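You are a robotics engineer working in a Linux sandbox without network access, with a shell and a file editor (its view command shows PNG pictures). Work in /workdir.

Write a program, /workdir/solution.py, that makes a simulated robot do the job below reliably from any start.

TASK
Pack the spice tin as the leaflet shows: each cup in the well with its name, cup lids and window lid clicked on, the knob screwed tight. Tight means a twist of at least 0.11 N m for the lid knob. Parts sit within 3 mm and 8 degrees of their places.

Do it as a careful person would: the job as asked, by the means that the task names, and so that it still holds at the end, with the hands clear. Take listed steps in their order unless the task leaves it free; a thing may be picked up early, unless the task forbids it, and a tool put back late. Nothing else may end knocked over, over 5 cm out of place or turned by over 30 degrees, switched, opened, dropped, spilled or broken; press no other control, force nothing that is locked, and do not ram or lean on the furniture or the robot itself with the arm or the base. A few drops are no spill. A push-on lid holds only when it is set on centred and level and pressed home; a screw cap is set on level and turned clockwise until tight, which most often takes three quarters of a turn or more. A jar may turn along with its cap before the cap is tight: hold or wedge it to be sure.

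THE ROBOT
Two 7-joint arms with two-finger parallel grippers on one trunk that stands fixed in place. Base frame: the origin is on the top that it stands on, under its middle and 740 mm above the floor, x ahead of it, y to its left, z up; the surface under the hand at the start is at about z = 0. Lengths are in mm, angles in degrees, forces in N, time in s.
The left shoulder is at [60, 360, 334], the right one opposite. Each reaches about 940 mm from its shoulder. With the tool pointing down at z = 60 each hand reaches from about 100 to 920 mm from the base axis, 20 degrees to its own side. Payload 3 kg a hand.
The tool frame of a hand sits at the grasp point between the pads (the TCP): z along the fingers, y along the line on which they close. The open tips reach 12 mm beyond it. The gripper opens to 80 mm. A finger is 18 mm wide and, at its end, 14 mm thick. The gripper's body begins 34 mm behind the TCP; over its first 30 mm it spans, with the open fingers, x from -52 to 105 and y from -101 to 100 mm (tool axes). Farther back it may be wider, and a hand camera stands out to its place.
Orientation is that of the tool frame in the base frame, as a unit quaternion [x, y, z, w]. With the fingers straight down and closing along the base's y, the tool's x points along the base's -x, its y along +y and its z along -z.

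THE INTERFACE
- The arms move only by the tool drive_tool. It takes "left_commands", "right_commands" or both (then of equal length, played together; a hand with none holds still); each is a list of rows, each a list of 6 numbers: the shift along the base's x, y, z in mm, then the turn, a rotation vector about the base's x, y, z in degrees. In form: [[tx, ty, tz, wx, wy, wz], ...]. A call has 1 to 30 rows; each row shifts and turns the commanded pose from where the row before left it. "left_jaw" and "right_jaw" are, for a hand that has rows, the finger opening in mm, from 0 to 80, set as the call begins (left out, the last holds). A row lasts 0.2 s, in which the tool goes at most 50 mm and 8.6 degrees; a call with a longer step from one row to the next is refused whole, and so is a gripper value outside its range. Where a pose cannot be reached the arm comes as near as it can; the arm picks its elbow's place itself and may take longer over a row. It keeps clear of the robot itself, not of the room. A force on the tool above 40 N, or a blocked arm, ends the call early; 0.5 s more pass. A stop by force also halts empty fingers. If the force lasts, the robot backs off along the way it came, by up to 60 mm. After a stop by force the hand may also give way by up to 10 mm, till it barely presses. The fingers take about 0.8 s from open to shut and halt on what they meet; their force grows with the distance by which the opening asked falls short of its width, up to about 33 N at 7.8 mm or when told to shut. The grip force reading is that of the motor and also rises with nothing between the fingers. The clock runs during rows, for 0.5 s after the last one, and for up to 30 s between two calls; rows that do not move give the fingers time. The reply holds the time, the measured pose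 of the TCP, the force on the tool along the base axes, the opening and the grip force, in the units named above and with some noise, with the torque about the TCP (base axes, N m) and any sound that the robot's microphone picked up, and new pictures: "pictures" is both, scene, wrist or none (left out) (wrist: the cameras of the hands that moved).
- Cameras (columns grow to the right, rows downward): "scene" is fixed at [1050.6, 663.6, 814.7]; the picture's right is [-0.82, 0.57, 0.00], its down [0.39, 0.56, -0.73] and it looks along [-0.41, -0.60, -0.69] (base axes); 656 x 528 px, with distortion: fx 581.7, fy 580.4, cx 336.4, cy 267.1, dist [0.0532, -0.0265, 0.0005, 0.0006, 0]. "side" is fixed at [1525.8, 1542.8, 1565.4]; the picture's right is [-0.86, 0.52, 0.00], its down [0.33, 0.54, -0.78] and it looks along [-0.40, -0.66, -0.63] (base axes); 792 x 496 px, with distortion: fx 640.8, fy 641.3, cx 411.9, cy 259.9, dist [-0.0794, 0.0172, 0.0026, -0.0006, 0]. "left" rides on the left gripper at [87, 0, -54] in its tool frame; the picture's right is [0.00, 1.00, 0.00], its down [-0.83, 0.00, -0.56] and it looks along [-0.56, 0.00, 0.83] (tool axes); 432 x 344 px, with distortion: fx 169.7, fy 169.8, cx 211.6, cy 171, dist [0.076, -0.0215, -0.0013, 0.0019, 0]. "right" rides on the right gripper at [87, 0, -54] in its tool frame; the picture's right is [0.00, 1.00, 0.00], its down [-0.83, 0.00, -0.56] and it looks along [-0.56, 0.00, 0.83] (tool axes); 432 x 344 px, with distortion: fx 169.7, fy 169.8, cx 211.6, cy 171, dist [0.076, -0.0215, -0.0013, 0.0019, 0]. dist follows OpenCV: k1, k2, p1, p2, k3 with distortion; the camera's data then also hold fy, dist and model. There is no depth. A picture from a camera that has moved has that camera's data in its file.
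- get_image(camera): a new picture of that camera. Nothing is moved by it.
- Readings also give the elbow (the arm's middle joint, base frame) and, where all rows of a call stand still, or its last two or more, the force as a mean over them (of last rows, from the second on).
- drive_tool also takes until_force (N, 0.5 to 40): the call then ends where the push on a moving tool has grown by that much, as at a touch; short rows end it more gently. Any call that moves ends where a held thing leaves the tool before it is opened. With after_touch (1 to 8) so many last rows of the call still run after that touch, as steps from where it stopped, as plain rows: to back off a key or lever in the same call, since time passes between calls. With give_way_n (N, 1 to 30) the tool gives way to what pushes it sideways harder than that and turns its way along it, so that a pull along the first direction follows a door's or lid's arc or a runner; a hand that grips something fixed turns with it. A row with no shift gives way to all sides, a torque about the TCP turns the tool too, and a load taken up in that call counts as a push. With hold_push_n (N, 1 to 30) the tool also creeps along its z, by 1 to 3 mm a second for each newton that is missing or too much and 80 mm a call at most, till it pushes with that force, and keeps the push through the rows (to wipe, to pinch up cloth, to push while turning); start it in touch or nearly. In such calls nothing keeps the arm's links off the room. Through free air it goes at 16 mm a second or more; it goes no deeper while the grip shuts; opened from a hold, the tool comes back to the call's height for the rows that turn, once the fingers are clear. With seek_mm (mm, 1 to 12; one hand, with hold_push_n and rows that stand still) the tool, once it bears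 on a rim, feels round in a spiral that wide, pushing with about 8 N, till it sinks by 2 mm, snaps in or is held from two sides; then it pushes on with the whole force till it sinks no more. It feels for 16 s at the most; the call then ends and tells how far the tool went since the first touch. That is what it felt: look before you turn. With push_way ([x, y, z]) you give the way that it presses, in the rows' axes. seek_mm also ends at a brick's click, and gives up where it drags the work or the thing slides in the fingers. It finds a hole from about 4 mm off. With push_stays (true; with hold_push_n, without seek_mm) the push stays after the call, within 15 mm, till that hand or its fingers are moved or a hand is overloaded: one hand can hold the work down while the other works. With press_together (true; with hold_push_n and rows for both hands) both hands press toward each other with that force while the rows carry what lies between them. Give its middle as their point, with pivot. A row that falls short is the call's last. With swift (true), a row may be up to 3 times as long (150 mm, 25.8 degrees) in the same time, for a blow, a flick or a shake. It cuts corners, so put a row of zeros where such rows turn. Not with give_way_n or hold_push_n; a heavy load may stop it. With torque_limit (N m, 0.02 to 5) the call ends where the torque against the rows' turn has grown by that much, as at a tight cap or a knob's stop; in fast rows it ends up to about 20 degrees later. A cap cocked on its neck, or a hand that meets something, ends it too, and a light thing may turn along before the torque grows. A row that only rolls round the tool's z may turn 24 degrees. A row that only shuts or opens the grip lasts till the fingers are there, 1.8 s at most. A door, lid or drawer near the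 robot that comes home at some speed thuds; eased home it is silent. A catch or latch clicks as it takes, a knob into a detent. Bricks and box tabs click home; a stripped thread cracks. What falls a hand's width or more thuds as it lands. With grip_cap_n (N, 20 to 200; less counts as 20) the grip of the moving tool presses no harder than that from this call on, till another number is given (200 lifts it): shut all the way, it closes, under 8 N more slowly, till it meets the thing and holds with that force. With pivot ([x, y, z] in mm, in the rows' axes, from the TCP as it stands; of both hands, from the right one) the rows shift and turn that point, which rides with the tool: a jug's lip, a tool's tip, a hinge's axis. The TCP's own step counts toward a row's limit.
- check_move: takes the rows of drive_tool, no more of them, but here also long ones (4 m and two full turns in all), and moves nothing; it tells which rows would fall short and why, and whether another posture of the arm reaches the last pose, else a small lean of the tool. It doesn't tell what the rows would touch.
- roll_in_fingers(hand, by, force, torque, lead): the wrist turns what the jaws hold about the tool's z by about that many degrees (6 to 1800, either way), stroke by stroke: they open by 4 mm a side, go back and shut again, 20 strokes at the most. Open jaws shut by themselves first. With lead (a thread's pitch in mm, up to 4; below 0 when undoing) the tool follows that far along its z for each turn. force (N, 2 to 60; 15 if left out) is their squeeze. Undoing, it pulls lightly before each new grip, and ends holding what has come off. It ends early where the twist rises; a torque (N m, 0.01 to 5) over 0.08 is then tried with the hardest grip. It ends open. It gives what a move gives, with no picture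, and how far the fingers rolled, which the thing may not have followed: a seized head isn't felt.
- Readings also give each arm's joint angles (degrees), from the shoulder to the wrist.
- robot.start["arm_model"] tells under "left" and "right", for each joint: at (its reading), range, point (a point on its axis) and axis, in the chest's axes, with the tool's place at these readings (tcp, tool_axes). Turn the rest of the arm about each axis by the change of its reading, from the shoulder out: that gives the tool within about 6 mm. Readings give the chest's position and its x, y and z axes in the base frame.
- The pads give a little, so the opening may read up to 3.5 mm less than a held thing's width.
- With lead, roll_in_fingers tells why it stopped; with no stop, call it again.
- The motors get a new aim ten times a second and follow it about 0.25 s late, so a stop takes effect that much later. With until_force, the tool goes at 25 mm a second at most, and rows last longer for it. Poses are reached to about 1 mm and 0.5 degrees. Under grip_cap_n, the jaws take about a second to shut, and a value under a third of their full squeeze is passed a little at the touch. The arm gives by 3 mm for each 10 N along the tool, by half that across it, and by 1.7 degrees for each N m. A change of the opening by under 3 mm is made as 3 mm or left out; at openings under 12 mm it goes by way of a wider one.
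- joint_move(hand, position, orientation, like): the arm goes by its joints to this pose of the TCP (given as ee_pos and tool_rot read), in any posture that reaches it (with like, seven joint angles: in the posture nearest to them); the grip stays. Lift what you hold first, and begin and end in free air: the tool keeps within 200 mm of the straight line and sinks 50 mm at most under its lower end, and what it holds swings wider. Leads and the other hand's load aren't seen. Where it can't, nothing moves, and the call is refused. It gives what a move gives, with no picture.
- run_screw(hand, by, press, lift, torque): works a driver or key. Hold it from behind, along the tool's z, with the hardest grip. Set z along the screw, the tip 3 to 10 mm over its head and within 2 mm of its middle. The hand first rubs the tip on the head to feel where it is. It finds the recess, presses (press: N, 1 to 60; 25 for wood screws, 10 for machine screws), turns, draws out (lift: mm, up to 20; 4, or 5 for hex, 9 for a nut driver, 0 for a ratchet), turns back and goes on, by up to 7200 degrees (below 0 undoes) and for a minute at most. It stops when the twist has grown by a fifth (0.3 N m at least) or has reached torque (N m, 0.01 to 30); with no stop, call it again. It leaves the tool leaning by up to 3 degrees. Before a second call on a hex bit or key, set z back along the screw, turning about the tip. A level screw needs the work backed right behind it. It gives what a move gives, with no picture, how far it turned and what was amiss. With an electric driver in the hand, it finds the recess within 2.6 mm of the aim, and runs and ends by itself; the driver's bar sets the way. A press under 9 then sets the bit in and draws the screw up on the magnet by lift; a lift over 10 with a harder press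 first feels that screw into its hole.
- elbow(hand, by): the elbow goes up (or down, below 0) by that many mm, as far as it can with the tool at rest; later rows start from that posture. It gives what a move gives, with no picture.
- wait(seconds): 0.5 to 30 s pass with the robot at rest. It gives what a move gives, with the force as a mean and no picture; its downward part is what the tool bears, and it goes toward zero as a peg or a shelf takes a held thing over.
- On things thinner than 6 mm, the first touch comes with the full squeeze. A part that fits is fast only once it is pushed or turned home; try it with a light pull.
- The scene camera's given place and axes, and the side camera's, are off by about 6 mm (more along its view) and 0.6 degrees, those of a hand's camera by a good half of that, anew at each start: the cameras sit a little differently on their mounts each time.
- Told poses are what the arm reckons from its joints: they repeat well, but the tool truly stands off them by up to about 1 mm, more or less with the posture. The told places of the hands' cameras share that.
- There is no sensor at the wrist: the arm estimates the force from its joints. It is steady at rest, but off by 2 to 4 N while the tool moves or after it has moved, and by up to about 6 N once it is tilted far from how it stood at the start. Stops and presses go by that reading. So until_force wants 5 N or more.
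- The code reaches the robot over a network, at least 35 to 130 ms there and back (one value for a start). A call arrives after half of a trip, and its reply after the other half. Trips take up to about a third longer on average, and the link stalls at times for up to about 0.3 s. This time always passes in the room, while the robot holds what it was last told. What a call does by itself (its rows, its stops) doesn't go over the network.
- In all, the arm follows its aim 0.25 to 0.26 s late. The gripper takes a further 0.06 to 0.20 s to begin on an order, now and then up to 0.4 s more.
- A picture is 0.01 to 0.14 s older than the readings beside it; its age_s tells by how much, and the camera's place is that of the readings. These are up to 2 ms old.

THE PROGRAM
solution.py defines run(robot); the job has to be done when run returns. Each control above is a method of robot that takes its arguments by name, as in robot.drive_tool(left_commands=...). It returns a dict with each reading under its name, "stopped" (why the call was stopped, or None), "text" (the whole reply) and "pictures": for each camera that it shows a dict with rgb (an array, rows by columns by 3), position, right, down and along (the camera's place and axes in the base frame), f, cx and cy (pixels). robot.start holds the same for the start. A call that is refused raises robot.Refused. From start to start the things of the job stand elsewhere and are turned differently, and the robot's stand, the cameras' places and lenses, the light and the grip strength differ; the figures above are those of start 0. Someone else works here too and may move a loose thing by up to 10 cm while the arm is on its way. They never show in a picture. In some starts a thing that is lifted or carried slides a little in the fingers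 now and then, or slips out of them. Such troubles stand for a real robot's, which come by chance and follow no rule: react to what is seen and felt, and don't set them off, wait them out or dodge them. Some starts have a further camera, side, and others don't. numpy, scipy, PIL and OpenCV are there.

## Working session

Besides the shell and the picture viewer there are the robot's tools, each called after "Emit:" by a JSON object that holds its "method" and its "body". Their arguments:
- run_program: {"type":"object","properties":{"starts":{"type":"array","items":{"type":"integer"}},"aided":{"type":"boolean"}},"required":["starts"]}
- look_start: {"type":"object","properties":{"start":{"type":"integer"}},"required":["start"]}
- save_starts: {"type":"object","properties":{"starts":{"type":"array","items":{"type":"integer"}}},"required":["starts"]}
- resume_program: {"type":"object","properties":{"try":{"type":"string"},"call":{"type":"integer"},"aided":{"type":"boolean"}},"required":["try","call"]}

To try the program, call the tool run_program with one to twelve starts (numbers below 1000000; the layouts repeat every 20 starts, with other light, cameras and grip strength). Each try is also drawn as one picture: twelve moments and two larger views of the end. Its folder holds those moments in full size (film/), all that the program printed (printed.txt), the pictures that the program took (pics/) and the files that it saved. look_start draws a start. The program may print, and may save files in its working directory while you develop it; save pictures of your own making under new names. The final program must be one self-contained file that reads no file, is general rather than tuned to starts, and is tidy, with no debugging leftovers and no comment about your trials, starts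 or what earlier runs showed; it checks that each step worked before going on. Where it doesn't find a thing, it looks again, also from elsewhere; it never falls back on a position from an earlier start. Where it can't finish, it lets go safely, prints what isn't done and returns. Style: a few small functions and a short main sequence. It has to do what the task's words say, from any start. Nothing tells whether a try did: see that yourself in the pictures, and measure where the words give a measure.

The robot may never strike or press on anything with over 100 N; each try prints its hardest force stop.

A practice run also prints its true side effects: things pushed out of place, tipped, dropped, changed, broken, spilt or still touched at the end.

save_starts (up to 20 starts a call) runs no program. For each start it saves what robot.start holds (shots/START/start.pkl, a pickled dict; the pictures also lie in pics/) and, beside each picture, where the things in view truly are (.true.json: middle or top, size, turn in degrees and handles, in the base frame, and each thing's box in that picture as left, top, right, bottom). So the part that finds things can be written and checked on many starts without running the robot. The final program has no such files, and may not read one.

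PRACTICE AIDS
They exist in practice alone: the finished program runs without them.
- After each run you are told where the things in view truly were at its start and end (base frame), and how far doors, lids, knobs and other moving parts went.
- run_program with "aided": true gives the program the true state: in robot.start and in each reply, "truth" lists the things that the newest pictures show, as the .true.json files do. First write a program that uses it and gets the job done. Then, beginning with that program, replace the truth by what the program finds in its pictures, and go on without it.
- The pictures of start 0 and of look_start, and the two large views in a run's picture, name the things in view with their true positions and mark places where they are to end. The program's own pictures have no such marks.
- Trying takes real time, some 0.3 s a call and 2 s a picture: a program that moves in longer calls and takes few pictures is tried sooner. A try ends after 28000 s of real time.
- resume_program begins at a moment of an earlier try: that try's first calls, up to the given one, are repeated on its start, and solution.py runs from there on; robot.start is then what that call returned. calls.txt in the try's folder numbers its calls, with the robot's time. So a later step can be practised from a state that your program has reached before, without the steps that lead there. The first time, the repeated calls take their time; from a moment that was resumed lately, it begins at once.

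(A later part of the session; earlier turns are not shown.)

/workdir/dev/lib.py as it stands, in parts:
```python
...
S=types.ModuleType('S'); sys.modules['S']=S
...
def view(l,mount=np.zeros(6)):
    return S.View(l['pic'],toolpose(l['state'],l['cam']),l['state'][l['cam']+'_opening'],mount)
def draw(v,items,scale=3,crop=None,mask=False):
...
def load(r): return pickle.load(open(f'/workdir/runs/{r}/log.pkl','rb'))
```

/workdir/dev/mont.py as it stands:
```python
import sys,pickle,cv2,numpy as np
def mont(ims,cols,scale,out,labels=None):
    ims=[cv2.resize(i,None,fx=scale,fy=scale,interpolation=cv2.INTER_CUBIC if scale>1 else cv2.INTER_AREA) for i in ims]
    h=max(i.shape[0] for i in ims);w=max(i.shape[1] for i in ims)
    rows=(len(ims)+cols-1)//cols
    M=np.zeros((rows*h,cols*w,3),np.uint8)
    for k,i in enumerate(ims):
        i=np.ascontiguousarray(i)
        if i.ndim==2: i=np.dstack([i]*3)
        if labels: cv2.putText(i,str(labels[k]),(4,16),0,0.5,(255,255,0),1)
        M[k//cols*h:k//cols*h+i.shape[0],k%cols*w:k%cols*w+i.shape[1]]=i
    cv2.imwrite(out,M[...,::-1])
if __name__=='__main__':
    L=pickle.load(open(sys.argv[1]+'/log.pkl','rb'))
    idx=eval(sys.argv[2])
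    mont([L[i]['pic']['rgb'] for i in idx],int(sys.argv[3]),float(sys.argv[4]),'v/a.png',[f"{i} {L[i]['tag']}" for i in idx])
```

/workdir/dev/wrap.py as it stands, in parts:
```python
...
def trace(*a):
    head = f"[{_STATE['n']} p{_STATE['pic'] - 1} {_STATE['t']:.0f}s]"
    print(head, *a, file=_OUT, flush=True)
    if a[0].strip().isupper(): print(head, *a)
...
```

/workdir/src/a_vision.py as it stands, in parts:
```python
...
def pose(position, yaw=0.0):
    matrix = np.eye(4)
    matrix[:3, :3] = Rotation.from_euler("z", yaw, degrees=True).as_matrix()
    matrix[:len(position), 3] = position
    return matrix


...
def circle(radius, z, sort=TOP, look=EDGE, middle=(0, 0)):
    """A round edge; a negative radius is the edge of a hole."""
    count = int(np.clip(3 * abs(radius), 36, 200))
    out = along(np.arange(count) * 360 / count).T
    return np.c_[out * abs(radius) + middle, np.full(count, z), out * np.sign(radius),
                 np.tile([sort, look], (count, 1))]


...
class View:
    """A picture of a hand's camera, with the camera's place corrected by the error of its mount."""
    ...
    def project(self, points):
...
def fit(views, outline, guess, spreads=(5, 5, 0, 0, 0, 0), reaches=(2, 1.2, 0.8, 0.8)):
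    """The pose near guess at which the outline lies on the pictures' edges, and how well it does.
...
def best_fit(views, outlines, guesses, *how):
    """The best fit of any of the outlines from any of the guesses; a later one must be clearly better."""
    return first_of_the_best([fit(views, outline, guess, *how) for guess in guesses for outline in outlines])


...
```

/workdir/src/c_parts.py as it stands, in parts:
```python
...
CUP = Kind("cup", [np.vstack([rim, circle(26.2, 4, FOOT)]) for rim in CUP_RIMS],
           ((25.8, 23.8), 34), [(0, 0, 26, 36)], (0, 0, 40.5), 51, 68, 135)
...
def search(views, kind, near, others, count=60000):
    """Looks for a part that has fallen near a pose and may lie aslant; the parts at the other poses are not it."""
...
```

```bash
cd /workdir && (python3 dev/holdtest.py old,a "[(3,.4,2,0,1,0),(3,.4,2,0,2,0)]" v > /tmp/h1.txt & python3 dev/holdtest.py b "[(3,.4,2,0,1,0),(3,.4,2,0,2,0)]" v > /tmp/h2.txt; wait; cat /tmp/h1.txt /tmp/h2.txt); grep -A14 'p76.*hold' runs/049_start59/trace.txt | cut -c1-140
```

```text
old (3, 0.4, 2, 0, 1, 0) mean [-0.05 -0.04  0.2  -0.23  0.69  0.69] sd [0.51 0.27 0.53 0.35 0.1  0.1 ] q [0.41 0.57 0.68] big 0
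     049_start59 76 [ 0.67 -0.52  2.36 -0.79  0.52  0.34] None 
     049_start59 77 [ 0.64 -0.14  2.74 -0.78  0.61  0.32] 56.8 
     052_start82 82 [ 0.1  -0.44  1.69  0.15  0.68  0.68] 55.3 
     051_start82 391 [ 2.28 -0.47  1.93  1.19  0.67  0.38] None 
     051_start82 412 [ 2.26 -0.47  2.15  1.16  0.72  0.35] None 
     051_start82 448 [ 0.48 -0.4  -0.83 -0.11  0.67  0.67] None 
     051_start82 477 [ 0.76 -0.38  0.05 -0.75  0.69  0.69] None 
     051_start82 508 [ 0.53 -0.43 -3.83  0.61  0.7   0.65] None 
     051_start82 515 [ 0.43 -0.44 -3.64  0.49  0.67  0.6 ] None 
     051_start82 526 [ 0.12 -0.35 -3.31  0.56  0.7   0.58] None 
     051_start82 536 [ 0.39 -0.33 -3.47  0.29  0.76  0.52] None 
     051_start82 546 [ 0.79 -0.07 -2.86 -0.75  0.59  0.44] None 
old (3, 0.4, 2, 0, 2, 0) mean [ 0.02 -0.03  0.19 -0.41  0.69  0.69] sd [0.55 0.27 0.53 0.7  0.1  0.1 ] q [0.41 0.56 0.68] big 0
     049_start59 76 [ 1.37 -0.46  2.39 -3.46  0.55  0.34] None 
     049_start59 77 [ 0.81 -0.12  2.66 -1.02  0.61  0.3 ] 56.8 
     052_start82 82 [ 0.09 -0.44  1.69  0.17  0.68  0.68] 55.3 
     051_start82 391 [ 1.82 -0.43  1.98  2.19  0.75  0.43] None 
     051_start82 412 [ 1.56 -0.41  2.35  2.29  0.77  0.4 ] None 
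     051_start82 448 [ 0.5  -0.4  -0.84 -0.13  0.67  0.67] None 
     051_start82 477 [ 0.87 -0.37 -0.02 -0.92  0.68  0.68] None 
     051_start82 508 [-0.12 -0.08 -0.75 -3.11  0.68  0.68] None 
     051_start82 515 [ 0.29 -0.42 -3.54  0.63  0.7   0.64] None 
     051_start82 526 [ 0.   -0.34 -3.22  0.72  0.71  0.65] None 
     051_start82 536 [ 0.34 -0.32 -3.43  0.37  0.77  0.58] None 
     051_start82 546 [ 2.32 -0.26 -2.22 -8.19  0.79  0.79] None 
a (3, 0.4, 2, 0, 1, 0) mean [-0.06 -0.03  0.26 -0.29  0.75  0.74] sd [0.51 0.27 0.52 0.29 0.1  0.1 ] q [0.51 0.63 0.75] big 0
     049_start59 76 [ 0.7  -0.54  2.41 -0.87  0.6   0.38] None 
     049_start59 77 [ 0.55 -0.17  2.77 -0.62  0.7   0.39] 56.8 
     052_start82 82 [ 0.11 -0.43  1.7   0.12  0.69  0.69] 55.3 
     051_start82 391 [ 2.37 -0.44  1.99  0.69  0.77  0.42] None 
     051_start82 412 [ 2.34 -0.45  2.14  0.78  0.82  0.46] None 
     051_start82 448 [ 0.64 -0.43 -0.65 -0.66  0.76  0.76] None 
     051_start82 477 [ 0.71 -0.39  0.03 -0.62  0.74  0.74] None 
     051_start82 508 [ 0.4  -0.42 -3.75  0.67  0.76  0.76] None 
     051_start82 515 [ 0.11 -0.39 -3.38  0.64  0.73  0.55] None 
     051_start82 526 [ 0.26 -0.35 -3.37  0.3   0.75  0.75] None 
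     051_start82 536 [ 0.56 -0.35 -3.49 -0.1   0.8   0.8 ] None 
     051_start82 546 [-0.73 -0.26 -1.53 -0.65  0.63  0.62] None 
a (3, 0.4, 2, 0, 2, 0) mean [ 0.04 -0.03  0.26 -0.58  0.75  0.75] sd [0.53 0.27 0.53 0.6  0.1  0.11] q [0.49 0.63 0.75] big 1
     049_start59 76 [ 1.03 -0.53  2.34 -1.52  0.61  0.42] None 
     049_start59 77 [ 0.8  -0.15  2.69 -1.05  0.7   0.38] 56.8 
     050_start71 61 [-0.44 -0.27 -1.53  0.71  0.65  0.65] 58.3 ??
     052_start82 82 [ 0.07 -0.42  1.71  0.2   0.69  0.69] 55.3 
     051_start82 391 [ 2.08 -0.45  2.02  1.35  0.82  0.44] None 
     051_start82 412 [ 1.89 -0.41  2.3   1.52  0.88  0.47] None 
     051_start82 448 [ 0.84 -0.43 -0.59 -1.26  0.74  0.74] None 
     051_start82 477 [ 0.93 -0.38  0.01 -1.13  0.74  0.74] None 
     051_start82 508 [-0.76 -0.15 -2.74  1.35  0.74  0.59] None 
     051_start82 515 [ 0.21 -0.4  -3.63  0.96  0.73  0.56] None 
     051_start82 526 [ 0.18 -0.36 -3.46  0.7   0.77  0.77] None 
     051_start82 536 [ 0.57 -0.35 -3.46 -0.19  0.8   0.8 ] None 
     051_start82 546 [ 0.79 -0.33 -2.02 -4.25  0.66  0.66] None 
b (3, 0.4, 2, 0, 1, 0) mean [-0.04 -0.03  0.22 -0.31  0.72  0.72] sd [0.55 0.27 0.59 0.29 0.08 0.08] q [0.53 0.64 0.72] big 0
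     049_start59 76 [ 0.76 -0.56  2.35 -0.93  0.64  0.32] None 
     049_start59 77 [ 0.48 -0.19  2.77 -0.58  0.69  0.69] 56.8 
     052_start82 82 [ 0.19 -0.42  1.58  0.05  0.72  0.72] 55.3 
     051_start82 391 [ 2.35 -0.45  2.01  0.72  0.73  0.37] None 
     051_start82 412 [ 2.31 -0.46  2.16  0.85  0.81  0.41] None 
     051_start82 448 [ 0.64 -0.43 -0.67 -0.63  0.72  0.72] None 
     051_start82 477 [ 0.77 -0.4  -0.04 -0.65  0.75  0.75] None 
     051_start82 508 [ 0.59 -0.43 -4.01  0.66  0.77  0.6 ] None 
     051_start82 515 [ 0.58 -0.44 -3.9   0.49  0.74  0.58] None 
     051_start82 526 [ 0.63 -0.41 -3.89  0.35  0.78  0.57] None 
     051_start82 536 [ 0.63 -0.36 -3.67 -0.05  0.81  0.49] None 
     051_start82 546 [ 0.07 -0.26 -2.15 -1.02  0.66  0.65] None 
b (3, 0.4, 2, 0, 2, 0) mean [ 0.07 -0.03  0.23 -0.6   0.73  0.72] sd [0.58 0.27 0.6  0.59 0.08 0.08] q [0.54 0.63 0.72] big 2
     049_start59 76 [ 1.08 -0.55  2.31 -1.6   0.62  0.31] None 
     049_start59 77 [ 0.72 -0.16  2.71 -1.01  0.69  0.69] 56.8 
     050_start71 61 [-0.36 -0.29 -1.75  0.58  0.67  0.48] 58.3 ??
     050_start73 146 [-0.27 -0.15  1.79 -1.83  0.68  0.68] 59.0 ??
     052_start82 82 [ 0.17 -0.42  1.58  0.09  0.72  0.72] 55.3 
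     051_start82 391 [ 2.08 -0.44  2.02  1.38  0.79  0.42] None 
     051_start82 412 [ 1.91 -0.43  2.29  1.53  0.84  0.44] None 
     051_start82 448 [ 0.84 -0.44 -0.6  -1.25  0.71  0.71] None 
     051_start82 477 [ 0.96 -0.39 -0.02 -1.18  0.78  0.78] None 
     051_start82 508 [-1.41 -0.15 -0.32 -1.29  0.65  0.65] None 
     051_start82 515 [ 0.47 -0.43 -3.89  0.71  0.74  0.58] None 
     051_start82 526 [ 0.36 -0.41 -3.84  0.87  0.76  0.57] None 
     051_start82 536 [ 0.88 -0.39 -3.86 -0.24  0.82  0.54] None 
     051_start82 546 [ 0.46 -0.3  -1.98 -2.92  0.63  0.63] None 
[368 p76 616s]   hold [ 2.3  0.  -3.2] tilt 0.2 0.4
[368 p76 616s]   track [506.2 -42.5] 96.3 0.67 first 0.67 0.0
[370 p77 618s]   hold [ 1.5 -0.   2. ] tilt 1.3 0.53
[370 p77 618s]   track [506.1 -42.6] 96.2 0.7 first 0.7 0.0
[370 p77 618s]   base [0.8 0.5] 0.97
[374 p77 624s]   entry [ 0.1 -0.3  8.9]
[375 p77 627s]   set [446.  -15.9  55.6] gap 1.2 [446.6 -15.6  56.8] 3.0 
[376 p77 628s]    press [446.2 -15.4  56.5] 5.8 
[377 p77 629s]    press [446.6 -15.8  56.3] 8.4 
[378 p77 630s]    press [446.7 -15.7  55.9] 10.5 
[379 p77 630s]    press [446.5 -15.5  55.3] 12.1 snap
[384 p78 640s]  fetch cumin lid left yaw -20 plain True [622.4 377. ] [(array([622.5, 377.2]), 0.83)]
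[387 p79 645s]   second [-0.6 -0.1] 0.0 0.73
[389 p79 648s]   take cup lid [621.9 377.2  23. ] short -0.1 [622.1 377.5  22.9]
[390 p79 649s]   width 12.2
```

```bash
cd /workdir && cat > dev/holdtest2.py <<'E'
import sys; sys.path.insert(0,'/workdir/dev')
from lib import *
HH=pickle.load(open('/tmp/holds.pkl','rb'))
def run(kind,outs,sp,verbose=True,guesses=((0,0),(0,-3),(-3.5,0),(3.5,0),(0,3))):
    H=[h for h in HH if h['kind']==kind]; R=[]
    for h in H:
        v=h.setdefault('v',None) or S.View(h['pic'],h['tool'],h['opening'],h['mount']); h['v']=v
        e=h['tool']@h['grip']
        w,q=S.best_fit([v],outs,[e@S.pose([x,0,z]) for x,z in guesses],sp,(2.5,1.5,1,0.6)); r=np.linalg.inv(e)@w
        R.append([*r[:3,3],S.Rotation.from_matrix(r[:3,:3]).as_rotvec(degrees=True)[1],q])
    R=np.array(R); big=np.linalg.norm(R[:,:3],axis=1)>1.7
    print(kind,sp,'median',np.median(R,0),'sd',R[~big].std(0),'q',np.percentile(R[:,4],[0,10,50]),'big',big.sum(),'of',len(R),'z',np.median([h['z'] for h in H if h['z']]))
    for h,r,b in zip(H,R,big):
        if b and verbose: print('    ',h['run'],h['i'],r,h['z'],'was',h['was'])
    return H,R
if __name__=='__main__':
    for k in S.KINDS:
        if k.name in sys.argv[1].split(','): run(k.name,k.outlines[-1:],(3,.4,2,0,1,0))
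E
(python3 dev/holdtest2.py cup > /tmp/h1.txt & python3 dev/holdtest2.py "inner lid,scoop,window lid,knob" > /tmp/h2.txt; wait; cat /tmp/h1.txt /tmp/h2.txt); python3 - <<'E'
import sys; sys.path.insert(0,'/workdir/dev')
from lib import *
H=[h for h in pickle.load(open('/tmp/holds.pkl','rb')) if (h['run'],h['i']) in (('049_start60',43),('049_start76',43),('050_start69',44),('050_start68',39),('049_start59',23),('050_start62',52),('050_start62',59),('050_start67',42),('050_start64',23))]
ims=[];lab=[]
for h in H:
    v=S.View(h['pic'],h['tool'],h['opening'],h['mount']); w=h['tool']@h['grip']
    im=draw(v,[(S.CUP.outlines[-1],w)],scale=4); c=(v.project(w[:3,3]+[0,0,25])*4).astype(int)
    ims.append(im[c[1]-290:c[1]+170,c[0]-250:c[0]+250]); lab.append(f"{h['run']} {h['i']}")
mont(ims,3,1,'/tmp/a.png',lab)
E
```

```text
cup (3, 0.4, 2, 0, 1, 0) median [-0.72 -0.03  0.7   0.26  0.82] sd [0.56 0.27 0.78 0.5  0.04] q [0.59 0.75 0.82] big 43 of 119 z 49.4
     049_start59 23 [-1.49 -0.27 -3.66  0.5   0.8 ] 49.2 was [-1.4 -0.1 -3.6] tilt 0.3 0.79
     049_start59 49 [-3.53 -0.26  3.56  0.46  0.75] 49.4 was [-1.1  0.   0.9] tilt 0.3 0.61
     049_start59 54 [-0.39  0.2   1.78 -0.83  0.83] 49.5 was [ 0.4  0.1 -0.1] tilt 0.4 0.79
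     049_start60 38 [-1.68 -0.31  1.8  -0.05  0.88] 49.7 was [-1.3 -0.1  1.5] tilt 0.1 0.85
     049_start60 43 [-3.03 -0.16  2.73 -0.64  0.73] 49.3 was [-2.3 -0.1  2.2] tilt 0.7 0.71
     049_start60 48 [ 0.33 -0.09 -1.76  0.54  0.85] 50.2 was [ 0.1 -0.  -1.5] tilt 0.6 0.86
     049_start60 53 [-1.28  0.    1.13  0.57  0.82] 49.6 was [-1.1 -0.   1. ] tilt 0.9 0.8
     049_start65 28 [ 1.21 -0.14 -1.35  0.09  0.84] 48.9 was [ 0.8  0.  -1. ] tilt 0.5 0.79
     049_start65 48 [-1.72  0.09  0.86  0.67  0.65] 49.4 was [-1.6  0.   0.7] tilt 0.3 0.66
     049_start65 53 [ 1.    0.49 -1.33  0.45  0.84] 49.7 was [ 0.7  0.2 -1.1] tilt 0.4 0.79
     049_start66 32 [-1.03  0.04  2.91 -1.14  0.91] 50.3 was [ 0.3 -0.   0.4] tilt 0.3 0.86
     049_start66 37 [-1.42 -0.12  1.65  0.27  0.81] 49.6 was [-1.  -0.1  1.4] tilt 0.2 0.8
     049_start66 47 [-2.85 -0.64  3.95 -0.25  0.73] 49.5 was [-0.8 -0.1  1.4] tilt 0.2 0.59
     049_start66 57 [-1.43 -0.08  1.17  0.46  0.81] 48.8 was [-1.1 -0.   0.9] tilt 0.4 0.82
     049_start70 28 [-0.41  0.05  2.07 -1.37  0.91] 49.6 was [ 0.6  0.  -0.1] tilt 0.4 0.85
     049_start70 43 [-2.96 -0.16  3.29 -0.11  0.77] 50.0 was [-1.4 -0.   1. ] tilt 0.7 0.68
     049_start72 27 [-1.12  0.09  1.28  0.57  0.81] 48.9 was [-0.8  0.   1.1] tilt 0.4 0.83
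     049_start72 47 [-0.99  0.06  2.06 -1.19  0.93] 49.0 was [-0.4  0.   0.4] tilt 0.4 0.83
     049_start76 43 [-2.48 -0.09  1.84  0.75  0.67] 49.9 was [-2.  -0.   1.5] tilt 0.7 0.67
     049_start76 53 [-2.32 -0.53  3.38 -0.58  0.82] 49.2 was [-0.4 -0.1  0.8] tilt 0.0 0.7
     050_start61 43 [-2.6  -0.36  3.1  -0.16  0.81] 49.4 was [-0.8 -0.1  0.8] tilt 0.1 0.66
     050_start62 23 [-0.72 -0.52  1.51  0.32  0.75] 49.4 was [-0.3 -0.2  1.2] tilt 0.2 0.69
     050_start62 37 [-0.88 -0.25  1.44  0.34  0.79] 49.5 was [-0.7 -0.1  1.3] tilt 0.3 0.77
     050_start62 47 [-2.26 -0.27  3.15 -0.4   0.78] 49.5 was [-1.3 -0.1  0.7] tilt 1.0 0.67
     050_start62 52 [ 0.44 -0.1  -2.02  0.83  0.81] 49.4 was [ 0.1 -0.  -1.8] tilt 1.0 0.82
     050_start62 59 [-1.96 -0.17  0.91  0.65  0.76] 49.9 was [-1.6 -0.   0.7] tilt 0.5 0.69
     050_start64 43 [-1.    0.21  2.51 -0.92  0.72] 49.5 was [-0.7  0.1  1. ] tilt 0.2 0.65
     050_start67 27 [-1.57 -0.29  1.38  0.33  0.8 ] 48.8 was [-1.2 -0.1  1.1] tilt 0.2 0.75
     050_start67 47 [-2.09 -0.29  3.46 -0.41  0.75] 49.8 was [-0.7 -0.   1. ] tilt 0.4 0.63
     050_start67 52 [-1.    0.14  2.64 -1.31  0.84] 49.4 was [ 0.2  0.1 -0.6] tilt 0.5 0.78
     050_start68 23 [-1.06 -0.03  1.41  0.28  0.74] 49.6 was [-0.8  0.   1.1] tilt 0.3 0.74
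     050_start68 39 [-2.39  0.03  1.67  0.26  0.82] 49.7 was [-1.9  0.   1.3] tilt 0.4 0.81
     050_start69 24 [-1.83 -0.37  1.21  0.48  0.69] 49.1 was [-1.3 -0.1  0.7] tilt 0.5 0.67
     050_start69 34 [-1.5  -0.11  0.88  0.21  0.82] 50.3 was [-1.3 -0.   0.8] tilt 0.2 0.8
     050_start69 44 [-3.02  0.11  1.37  1.11  0.59] 49.4 was [-2.6 -0.   1. ] tilt 1.3 0.62
     050_start69 54 [-1.4  -0.28  1.05  0.37  0.84] 49.1 was [-1.  -0.1  0.8] tilt 0.4 0.85
     050_start71 43 [-1.93 -0.23  2.69 -0.33  0.69] 50.1 was [-0.8 -0.  -0.4] tilt 0.2 0.58
     050_start71 48 [-0.72  0.11  1.59 -0.94  0.86] 49.3 was [-0.1  0.  -0.1] tilt 0.1 0.73
     050_start71 53 [-1.44  0.3   2.36 -0.93  0.87] 50.1 was [-1.2  0.1  0.9] tilt 0.7 0.79
     050_start73 113 [-0.89  0.23  2.06 -0.62  0.75] 49.9 was [0.  0.1 0.2] tilt 0.5 0.65
     050_start73 118 [-1.22 -0.05  1.77 -0.71  0.86] 49.9 was [-0.7 -0.   0. ] tilt 0.2 0.77
     052_start82 33 [-0.71  0.24 -2.04 -0.    0.81] 49.6 was [-1.   0.1 -1.8] tilt 0.2 0.79
     052_start82 43 [-2.11  0.2   2.79 -0.42  0.82] 49.8 was [-1.3  0.1  0.9] tilt 0.1 0.65
inner lid (3, 0.4, 2, 0, 1, 0) median [ 0.13 -0.05  0.28 -0.22  0.86] sd [0.32 0.25 0.32 0.27 0.05] q [0.79 0.8  0.86] big 0 of 17 z 76.4
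scoop (3, 0.4, 2, 0, 1, 0) median [-0.58 -0.19  0.71  0.03  0.73] sd [0.64 0.24 0.5  0.37 0.09] q [0.47 0.62 0.73] big 11 of 37 z 76.5
     049_start59 97 [-1.71  0.11  1.35  0.31  0.73] 76.5 was [-1.   0.   0.4] tilt 0.1 0.71
     049_start63 90 [-1.18  0.2   1.35  0.95  0.68] 76.0 was [-0.1  0.   0.3] tilt 0.2 0.58
     049_start65 102 [-2.63 -0.59 -2.78 -0.44  0.72] 80.8 was [-0.2 -0.   0.3] tilt 0.4 0.67
     049_start65 103 [-2.85 -0.28 -3.22 -0.31  0.72] 75.9 was [-0.2  0.   0. ] tilt 0.3 0.67
     049_start66 95 [-2.33 -0.44  2.13  0.41  0.71] 76.1 was [-0.9 -0.   0.9] tilt 0.7 0.67
     049_start70 97 [-2.84 -0.57 -2.21  0.71  0.89] 76.1 was [-0.5 -0.  -0.2] tilt 0.3 0.71
     050_start69 92 [ 2.15  1.05 -2.43 -2.4   0.47] 76.9 was [-0.9 -0.   0.7] tilt 0.4 0.58
     050_start71 97 [-1.74 -0.16  1.34  0.65  0.73] 76.4 was [-0.9 -0.   0.6] tilt 0.4 0.69
     050_start73 159 [ 1.79  0.08  2.92 -0.31  0.91] 76.4 was [-0.7  0.   0.8] tilt 1.2 0.81
     052_start82 103 [-1.6   0.25  0.89  0.31  0.9 ] 76.2 was [-1.4  0.1  0.7] tilt 0.1 0.82
     052_start82 108 [-2.46 -0.16 -2.59  1.03  1.  ] 76.5 was [ 0.7 -0.   0.1] tilt 0.7 0.96
window lid (3, 0.4, 2, 0, 1, 0) median [-0.11  0.04  0.27 -0.14  0.85] sd [0.38 0.34 0.36 0.92 0.06] q [0.47 0.72 0.85] big 4 of 24 z 102.65
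     049_start59 110 [ 0.13 -0.55 -1.77  1.9   0.47] 106.3 was [0.2 0.1 0.8] tilt 2.3 0.4
     049_start60 106 [ 0.19 -0.64 -6.21  0.19  0.65] 109.4 was [ 0.4 -0.1 -6.3] tilt 0.2 0.55
     049_start76 96 [-0.3  -0.11 -2.89 -0.3   0.88] 105.1 was [-0.3 -0.1 -2.9] tilt 0.6 0.89
     052_start82 118 [ 0.37  0.18 -4.01  0.2   0.94] 105.3 was [ 0.4  0.2 -4. ] tilt 0.3 0.94
knob (3, 0.4, 2, 0, 1, 0) median [-0.17 -0.01  0.26 -0.14  0.92] sd [0.38 0.13 0.4  0.11 0.08] q [0.69 0.79 0.92] big 1 of 18 z 124.15
     050_start67 112 [-2.31 -0.04  2.15 -0.5   0.84] 124.0 was [-0.6  0.   1. ] tilt 1.4 0.77
```

View /tmp/a.png

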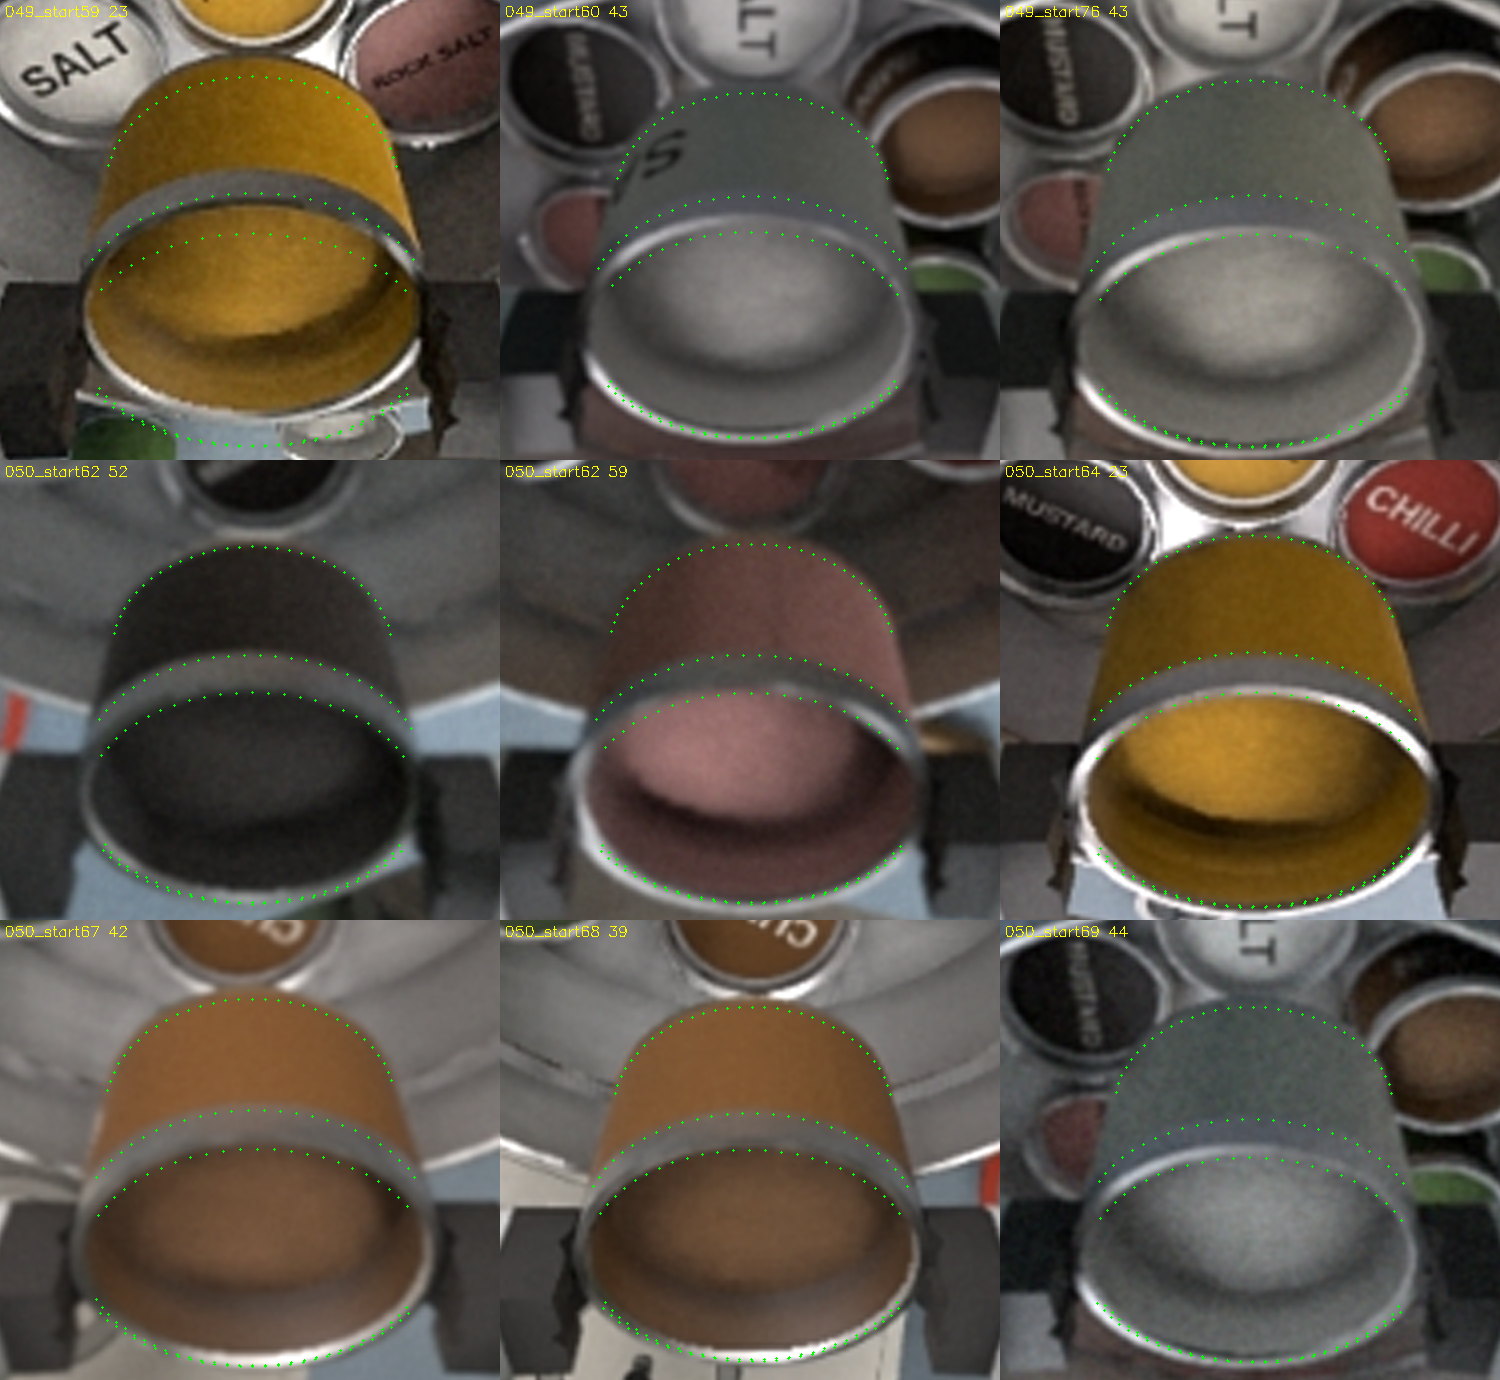

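```bash
cd /workdir && python3 - <<'E'
import re,glob,numpy as np,collections
np.set_printoptions(suppress=True,linewidth=170,precision=2)
D=collections.defaultdict(list); I=collections.defaultdict(list)
for f in sorted(glob.glob('/workdir/runs/049_*/trace.txt')+glob.glob('/workdir/runs/05*/trace.txt')):
    key=None
    for ln in open(f):
        m=re.search(r'fetch (.*?) (left|right) yaw',ln)
        if m: key=m[1]; prev=''
        m=re.search(r' p(\d+) .*   base [a-z ]*\[(.*?)\].* (\S+)$',ln)
        if m and 'track' in prev and key.endswith(' lid') and key not in('inner lid','window lid'): D[key].append((*map(float,m[2].split()),float(m[3]),f.split('/')[-2],int(m[1])))
        m=re.search(r'inspect (.*?) \[(.*?)\] rise (\S+) turn \S+ (\S+)',ln)
        if m: I[m[1]].append([*map(float,m[2].split()),float(m[3]),float(m[4])])
        prev=ln
for k,v in D.items():
    a=np.array([x[:3] for x in v]); print(k,len(a),a.mean(0),a.std(0),'max shift',np.linalg.norm(a[:,:2],axis=1).max().round(1),'minq',a[:,2].min())
for x in D['salt lid']: print(x)
for k,v in I.items(): a=np.array(v); print(k,a.mean(0),a.std(0),np.abs(a).max(0),a[:,4].min())
E
```

```text
turmeric lid 17 [-0.11 -0.39  0.99] [0.18 0.21 0.01] max shift 0.9 minq 0.96
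chilli lid 17 [ 0.29 -0.14  0.89] [0.41 0.29 0.11] max shift 1.2 minq 0.71
mint lid 17 [0.37 0.44 0.9 ] [0.45 0.36 0.06] max shift 1.4 minq 0.81
cumin lid 17 [-0.02  0.61  0.93] [0.5  0.43 0.04] max shift 1.8 minq 0.86
salt lid 17 [0.26 0.89 0.63] [1.   0.74 0.04] max shift 3.0 minq 0.55
mustard lid 17 [-0.07  0.07  0.96] [0.44 0.56 0.04] max shift 1.6 minq 0.9
rock salt lid 17 [ 0.4  -0.25  0.83] [0.75 0.42 0.07] max shift 2.2 minq 0.71
(0.1, 1.0, 0.63, '049_start59', 83)
(1.0, 1.1, 0.62, '049_start60', 70)
(-1.8, 0.3, 0.66, '049_start63', 74)
(1.0, 1.8, 0.6, '049_start65', 77)
(0.9, 2.9, 0.59, '049_start66', 74)
(0.9, 0.4, 0.55, '049_start70', 70)
(0.2, 0.9, 0.72, '049_start72', 76)
(-1.9, 0.2, 0.67, '049_start76', 72)
(0.9, 0.7, 0.66, '050_start61', 70)
(0.6, 1.8, 0.61, '050_start62', 76)
(1.0, 1.3, 0.63, '050_start64', 70)
(1.2, 1.3, 0.59, '050_start67', 74)
(1.1, 0.7, 0.66, '050_start68', 71)
(0.7, 0.2, 0.65, '050_start69', 71)
(0.3, -0.0, 0.65, '050_start71', 70)
(-0.4, 0.6, 0.58, '050_start73', 140)
(-1.4, 0.0, 0.66, '052_start82', 82)
turmeric [0.53 0.22 1.15 2.08 0.99] [0.56 0.64 0.32 0.37 0.01] [1.3 1.5 1.8 3.  1. ] 0.97
chilli [ 0.01 -0.18  0.81  1.98  0.98] [0.44 0.42 0.3  0.35 0.02] [1.2 0.9 1.3 2.6 1. ] 0.92
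mint [-0.26  0.61  0.85  2.01  0.99] [0.49 0.53 0.3  0.41 0.02] [1.2 1.6 1.5 2.9 1. ] 0.94
cumin [-0.05 -0.04  0.67  2.18  0.95] [0.3  0.44 0.56 0.51 0.07] [0.6 1.  1.7 3.6 1. ] 0.78
salt [0.79 0.12 0.84 1.8  0.89] [0.59 0.46 0.46 0.58 0.03] [2.   1.1  1.9  3.1  0.92] 0.8
mustard [0.04 0.16 0.68 1.95 0.97] [0.38 0.35 0.29 0.36 0.03] [0.8 0.8 1.2 2.8 1. ] 0.92
rock salt [0.39 0.23 0.72 2.35 0.98] [0.43 0.62 0.48 0.52 0.02] [1.2 1.4 1.5 3.2 1. ] 0.94
inner lid [0.36 0.24 0.06 0.64 0.76] [0.47 0.59 0.22 0.25 0.06] [1.1  0.9  0.4  1.2  0.84] 0.65
first scoop [0.15 0.25 0.65 1.42 0.75] [0.49 0.96 0.75 0.48 0.07] [1.2 2.2 2.1 2.1 0.9] 0.64
second scoop [0.45 0.66 0.31 1.21 0.72] [0.73 0.63 0.79 0.73 0.06] [1.5  1.5  2.5  3.1  0.82] 0.54
```

```bash
cd /workdir && cat > dev/salt.py <<'E'
import sys; sys.path.insert(0,'/workdir/dev')
from lib import *
import os
if not os.path.exists('/tmp/salt.pkl'):
    X=[]
    for r,i in [('049_start59',83),('049_start60',70),('049_start63',74),('049_start65',77),('049_start66',74),('049_start70',70),('049_start72',76),('049_start76',72),('050_start61',70),('050_start62',76),('050_start64',70),('050_start67',74),('050_start68',71),('050_start69',71),('050_start71',70),('050_start73',140),('052_start82',82)]:
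        L=load(r); X.append((r,L[i],L[i+1]['tin'],L[-1]['packed']))
    pickle.dump(X,open('/tmp/salt.pkl','wb'))
X=pickle.load(open('/tmp/salt.pkl','rb'))
if __name__=='__main__':
    ims=[];lab=[]
    for r,l,tin,_ in X[:12]:
        v=view(l,l['mount']); g=tin@l['packed']['salt']
        f=[S.fit([v],o,g,(2,2,0,0,0,0),(1,.8,.6)) for o in S.CUP_RIMS]
        print(r,[( (w-g)[:2,3],round(float(q),2)) for w,q in f])
        im=draw(v,[(S.circle(25,35.7,S.MARK)[::3],g)],scale=6); c=(v.project(g[:3,3]+[0,0,33])*6).astype(int)
        ims.append(im[c[1]-200:c[1]+170,c[0]-190:c[0]+190]); lab.append(r)
    mont(ims,4,1,'/tmp/a.png',lab)
E
python3 dev/salt.py
```

```text
049_start59 [(array([-0.96, -0.03]), 0.63), (array([ 0.08, -2.21]), 0.51)]
049_start60 [(array([-1.07,  1.01]), 0.62), (array([-0.46, -1.16]), 0.55)]
049_start63 [(array([-0.67,  0.02]), 0.56), (array([-1.76,  0.37]), 0.66)]
049_start65 [(array([-1.68,  1.2 ]), 0.6), (array([-1.27, -1.  ]), 0.61)]
049_start66 [(array([-2.86,  1.07]), 0.59), (array([-0.93,  0.48]), 0.47)]
049_start70 [(array([-0.36,  0.93]), 0.55), (array([-0.32, -1.28]), 0.58)]
049_start72 [(array([-0.2 , -0.94]), 0.72), (array([ 0.22, -0.85]), 0.67)]
049_start76 [(array([0.19, 0.8 ]), 0.56), (array([-0.19, -1.87]), 0.67)]
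050_start61 [(array([-0.79,  0.87]), 0.66), (array([-0.45, -1.51]), 0.67)]
050_start62 [(array([-1.76,  0.74]), 0.61), (array([0.55, 0.34]), 0.46)]
050_start64 [(array([-1.26,  1.05]), 0.63), (array([-0.91, -1.28]), 0.59)]
050_start67 [(array([-1.4 ,  1.11]), 0.59), (array([-0.82, -1.23]), 0.52)]
```

View /tmp/a.png

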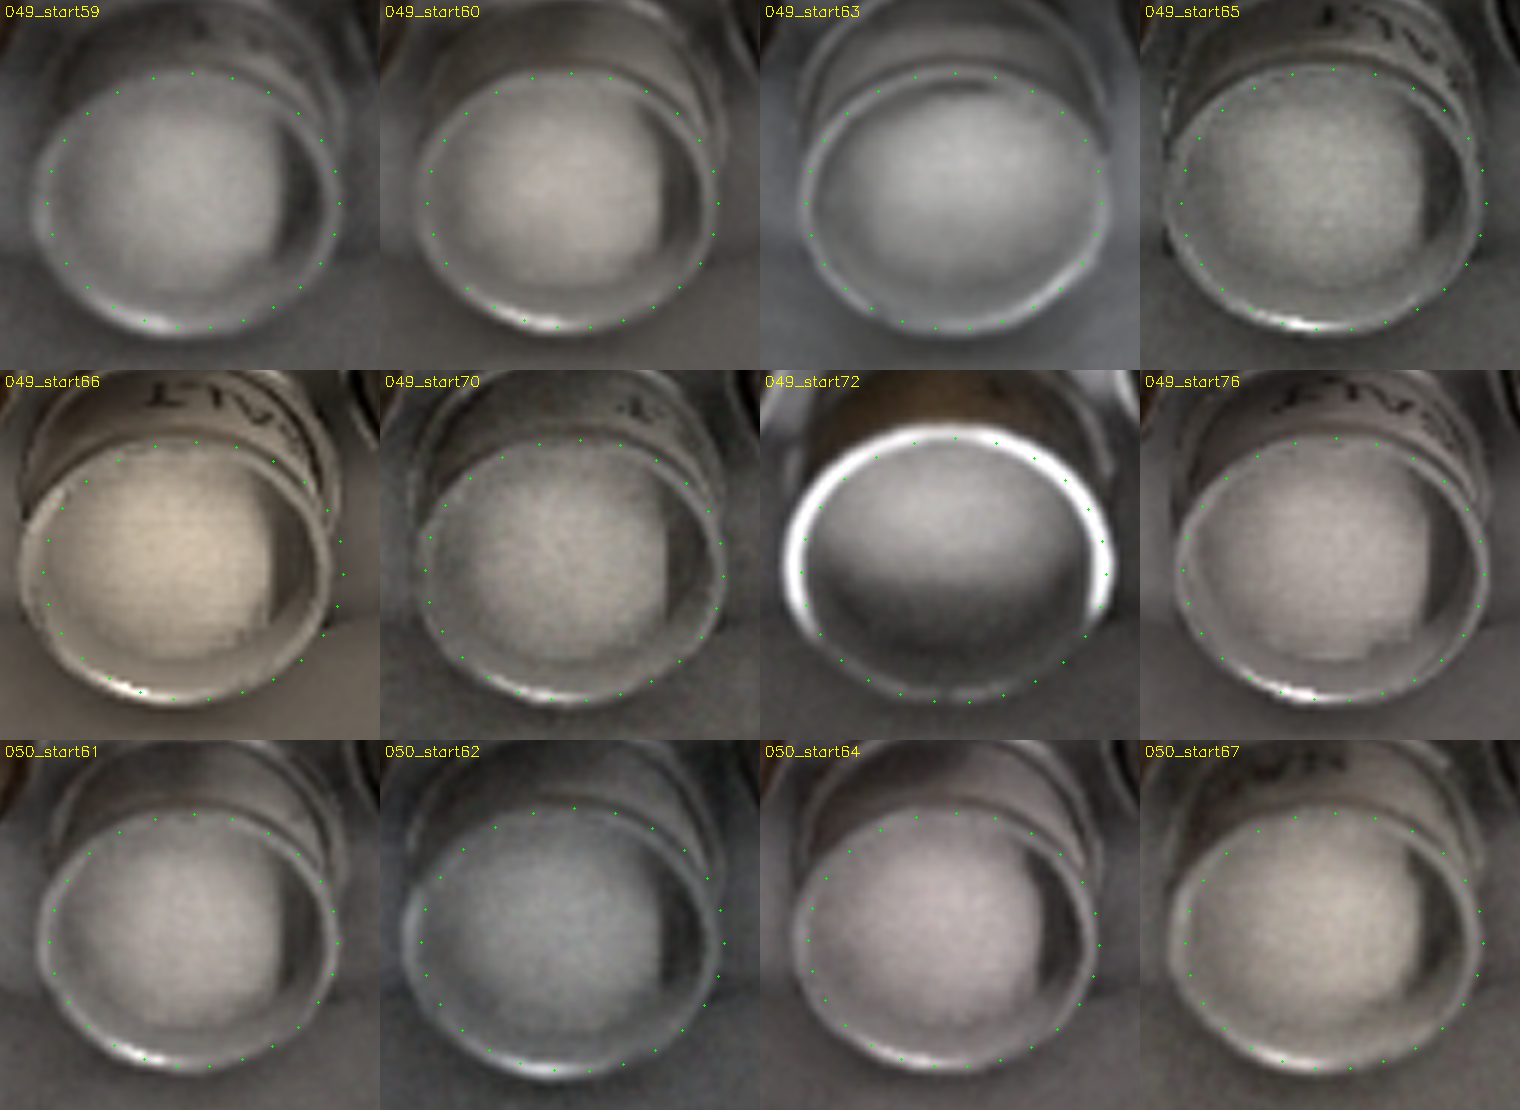

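```bash
cd /workdir && cat > dev/salt2.py <<'E'
import sys; sys.path.insert(0,'/workdir/dev')
from lib import *
import re,os,collections
if not os.path.exists('/tmp/bases.pkl'):
    X=[]
    for f in sorted(glob.glob('/workdir/runs/049_*/trace.txt')+glob.glob('/workdir/runs/05[02]*/trace.txt')):
        r=f.split('/')[-2]; L=load(r); key=None
        for ln in open(f):
            m=re.search(r'fetch (.*?) (left|right) yaw',ln)
            if m: key=m[1]
            m=re.search(r' p(\d+) .*   set ',ln)
            if m and key[:-4] in S.SPICES and key.endswith(' lid'):
                i=int(m[1]); X.append((r,key[:-4],L[i],L[i+1]['tin']))
    pickle.dump(X,open('/tmp/bases.pkl','wb'))
X=pickle.load(open('/tmp/bases.pkl','rb')); V=[view(l,l['mount']) for _,_,l,_ in X]
c=S.circle
def test(outs,label):
    D=collections.defaultdict(list); R=collections.defaultdict(list)
    for (r,k,l,tin),v in zip(X,V):
        w,q=S.best_fit([v],outs,[tin@l['packed'][k]],(2,2,0,0,0,0),(1,.8,.6))
        t=[t for t in l['truth'] if t['name']==k+' cup']
        if t: e=w[:2,3]-t[0]['centre'][:2]; D[k].append((r+l['cam'],e,q)); R[r+l['cam']].append(e)
    print(label)
    for k,d in D.items():
        e=np.array([x[1]-np.median(R[x[0]],0) for x in d if len(R[x[0]])>2]); q=np.array([x[2] for x in d])
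        if k=='salt' or len(outs)>1: print('   ',k,e.mean(0),e.std(0),'max',np.linalg.norm(e,axis=1).max().round(1),'q',np.percentile(q,[0,50]))
test(S.CUP_RIMS,'now')
for r,zb,zf in ((26,35,34),(26,35,35),(26.3,35,35),(25.8,35,34.5),(26,35.5,34.5),(26.2,35.3,34.6)):
    o=np.vstack([c(r,zb),c(r,zf,S.FOOT)]); test([o],(r,zb,zf))
o=np.vstack([c(26,35),c(26,34.5,S.FOOT)])
test(S.CUP_RIMS+[o],'three')
E
python3 dev/salt2.py
```

```text
now
    turmeric [0.59 0.02] [0.36 0.17] max 1.1 q [0.96 1.  ]
    chilli [-0.01  0.04] [0.5  0.32] max 1.1 q [0.71 0.91]
    mint [-0.46  0.18] [0.41 0.42] max 1.4 q [0.81 0.9 ]
    cumin [-0.48 -0.36] [0.5  0.38] max 1.6 q [0.86 0.94]
    salt [-0.09  0.38] [0.46 0.85] max 2.0 q [0.55 0.63]
    mustard [ 0.37 -0.5 ] [0.39 0.45] max 1.3 q [0.9  0.97]
    rock salt [0.28 0.16] [0.4 0.5] max 1.2 q [0.71 0.81]
(26, 35, 34)
    salt [ 0.06 -0.26] [0.89 0.6 ] max 3.4 q [0.57 0.93]
(26, 35, 35)
    salt [ 0.01 -0.02] [0.95 0.59] max 3.8 q [0.61 0.95]
(26.3, 35, 35)
    salt [ 0.14 -0.38] [0.74 0.47] max 3.0 q [0.49 0.94]
(25.8, 35, 34.5)
    salt [-0.18  0.11] [0.86 0.58] max 3.1 q [0.58 0.83]
(26, 35.5, 34.5)
    salt [ 0.1  -0.14] [0.86 0.57] max 3.5 q [0.55 0.94]
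(26.2, 35.3, 34.6)
    salt [ 0.17 -0.27] [0.77 0.48] max 3.2 q [0.51 0.89]
three
    turmeric [0.57 0.16] [0.34 0.28] max 1.2 q [0.96 1.  ]
    chilli [-0.04  0.2 ] [0.57 0.41] max 1.2 q [0.71 0.91]
    mint [-0.44  0.29] [0.47 0.4 ] max 1.5 q [0.81 0.9 ]
    cumin [-0.51 -0.2 ] [0.53 0.36] max 1.5 q [0.86 0.94]
    salt [-0.1  -0.48] [0.3  0.71] max 1.7 q [0.59 0.94]
    mustard [ 0.34 -0.33] [0.31 0.35] max 0.9 q [0.9  0.97]
    rock salt [0.2  0.27] [0.4 0.5] max 1.3 q [0.78 0.87]
```

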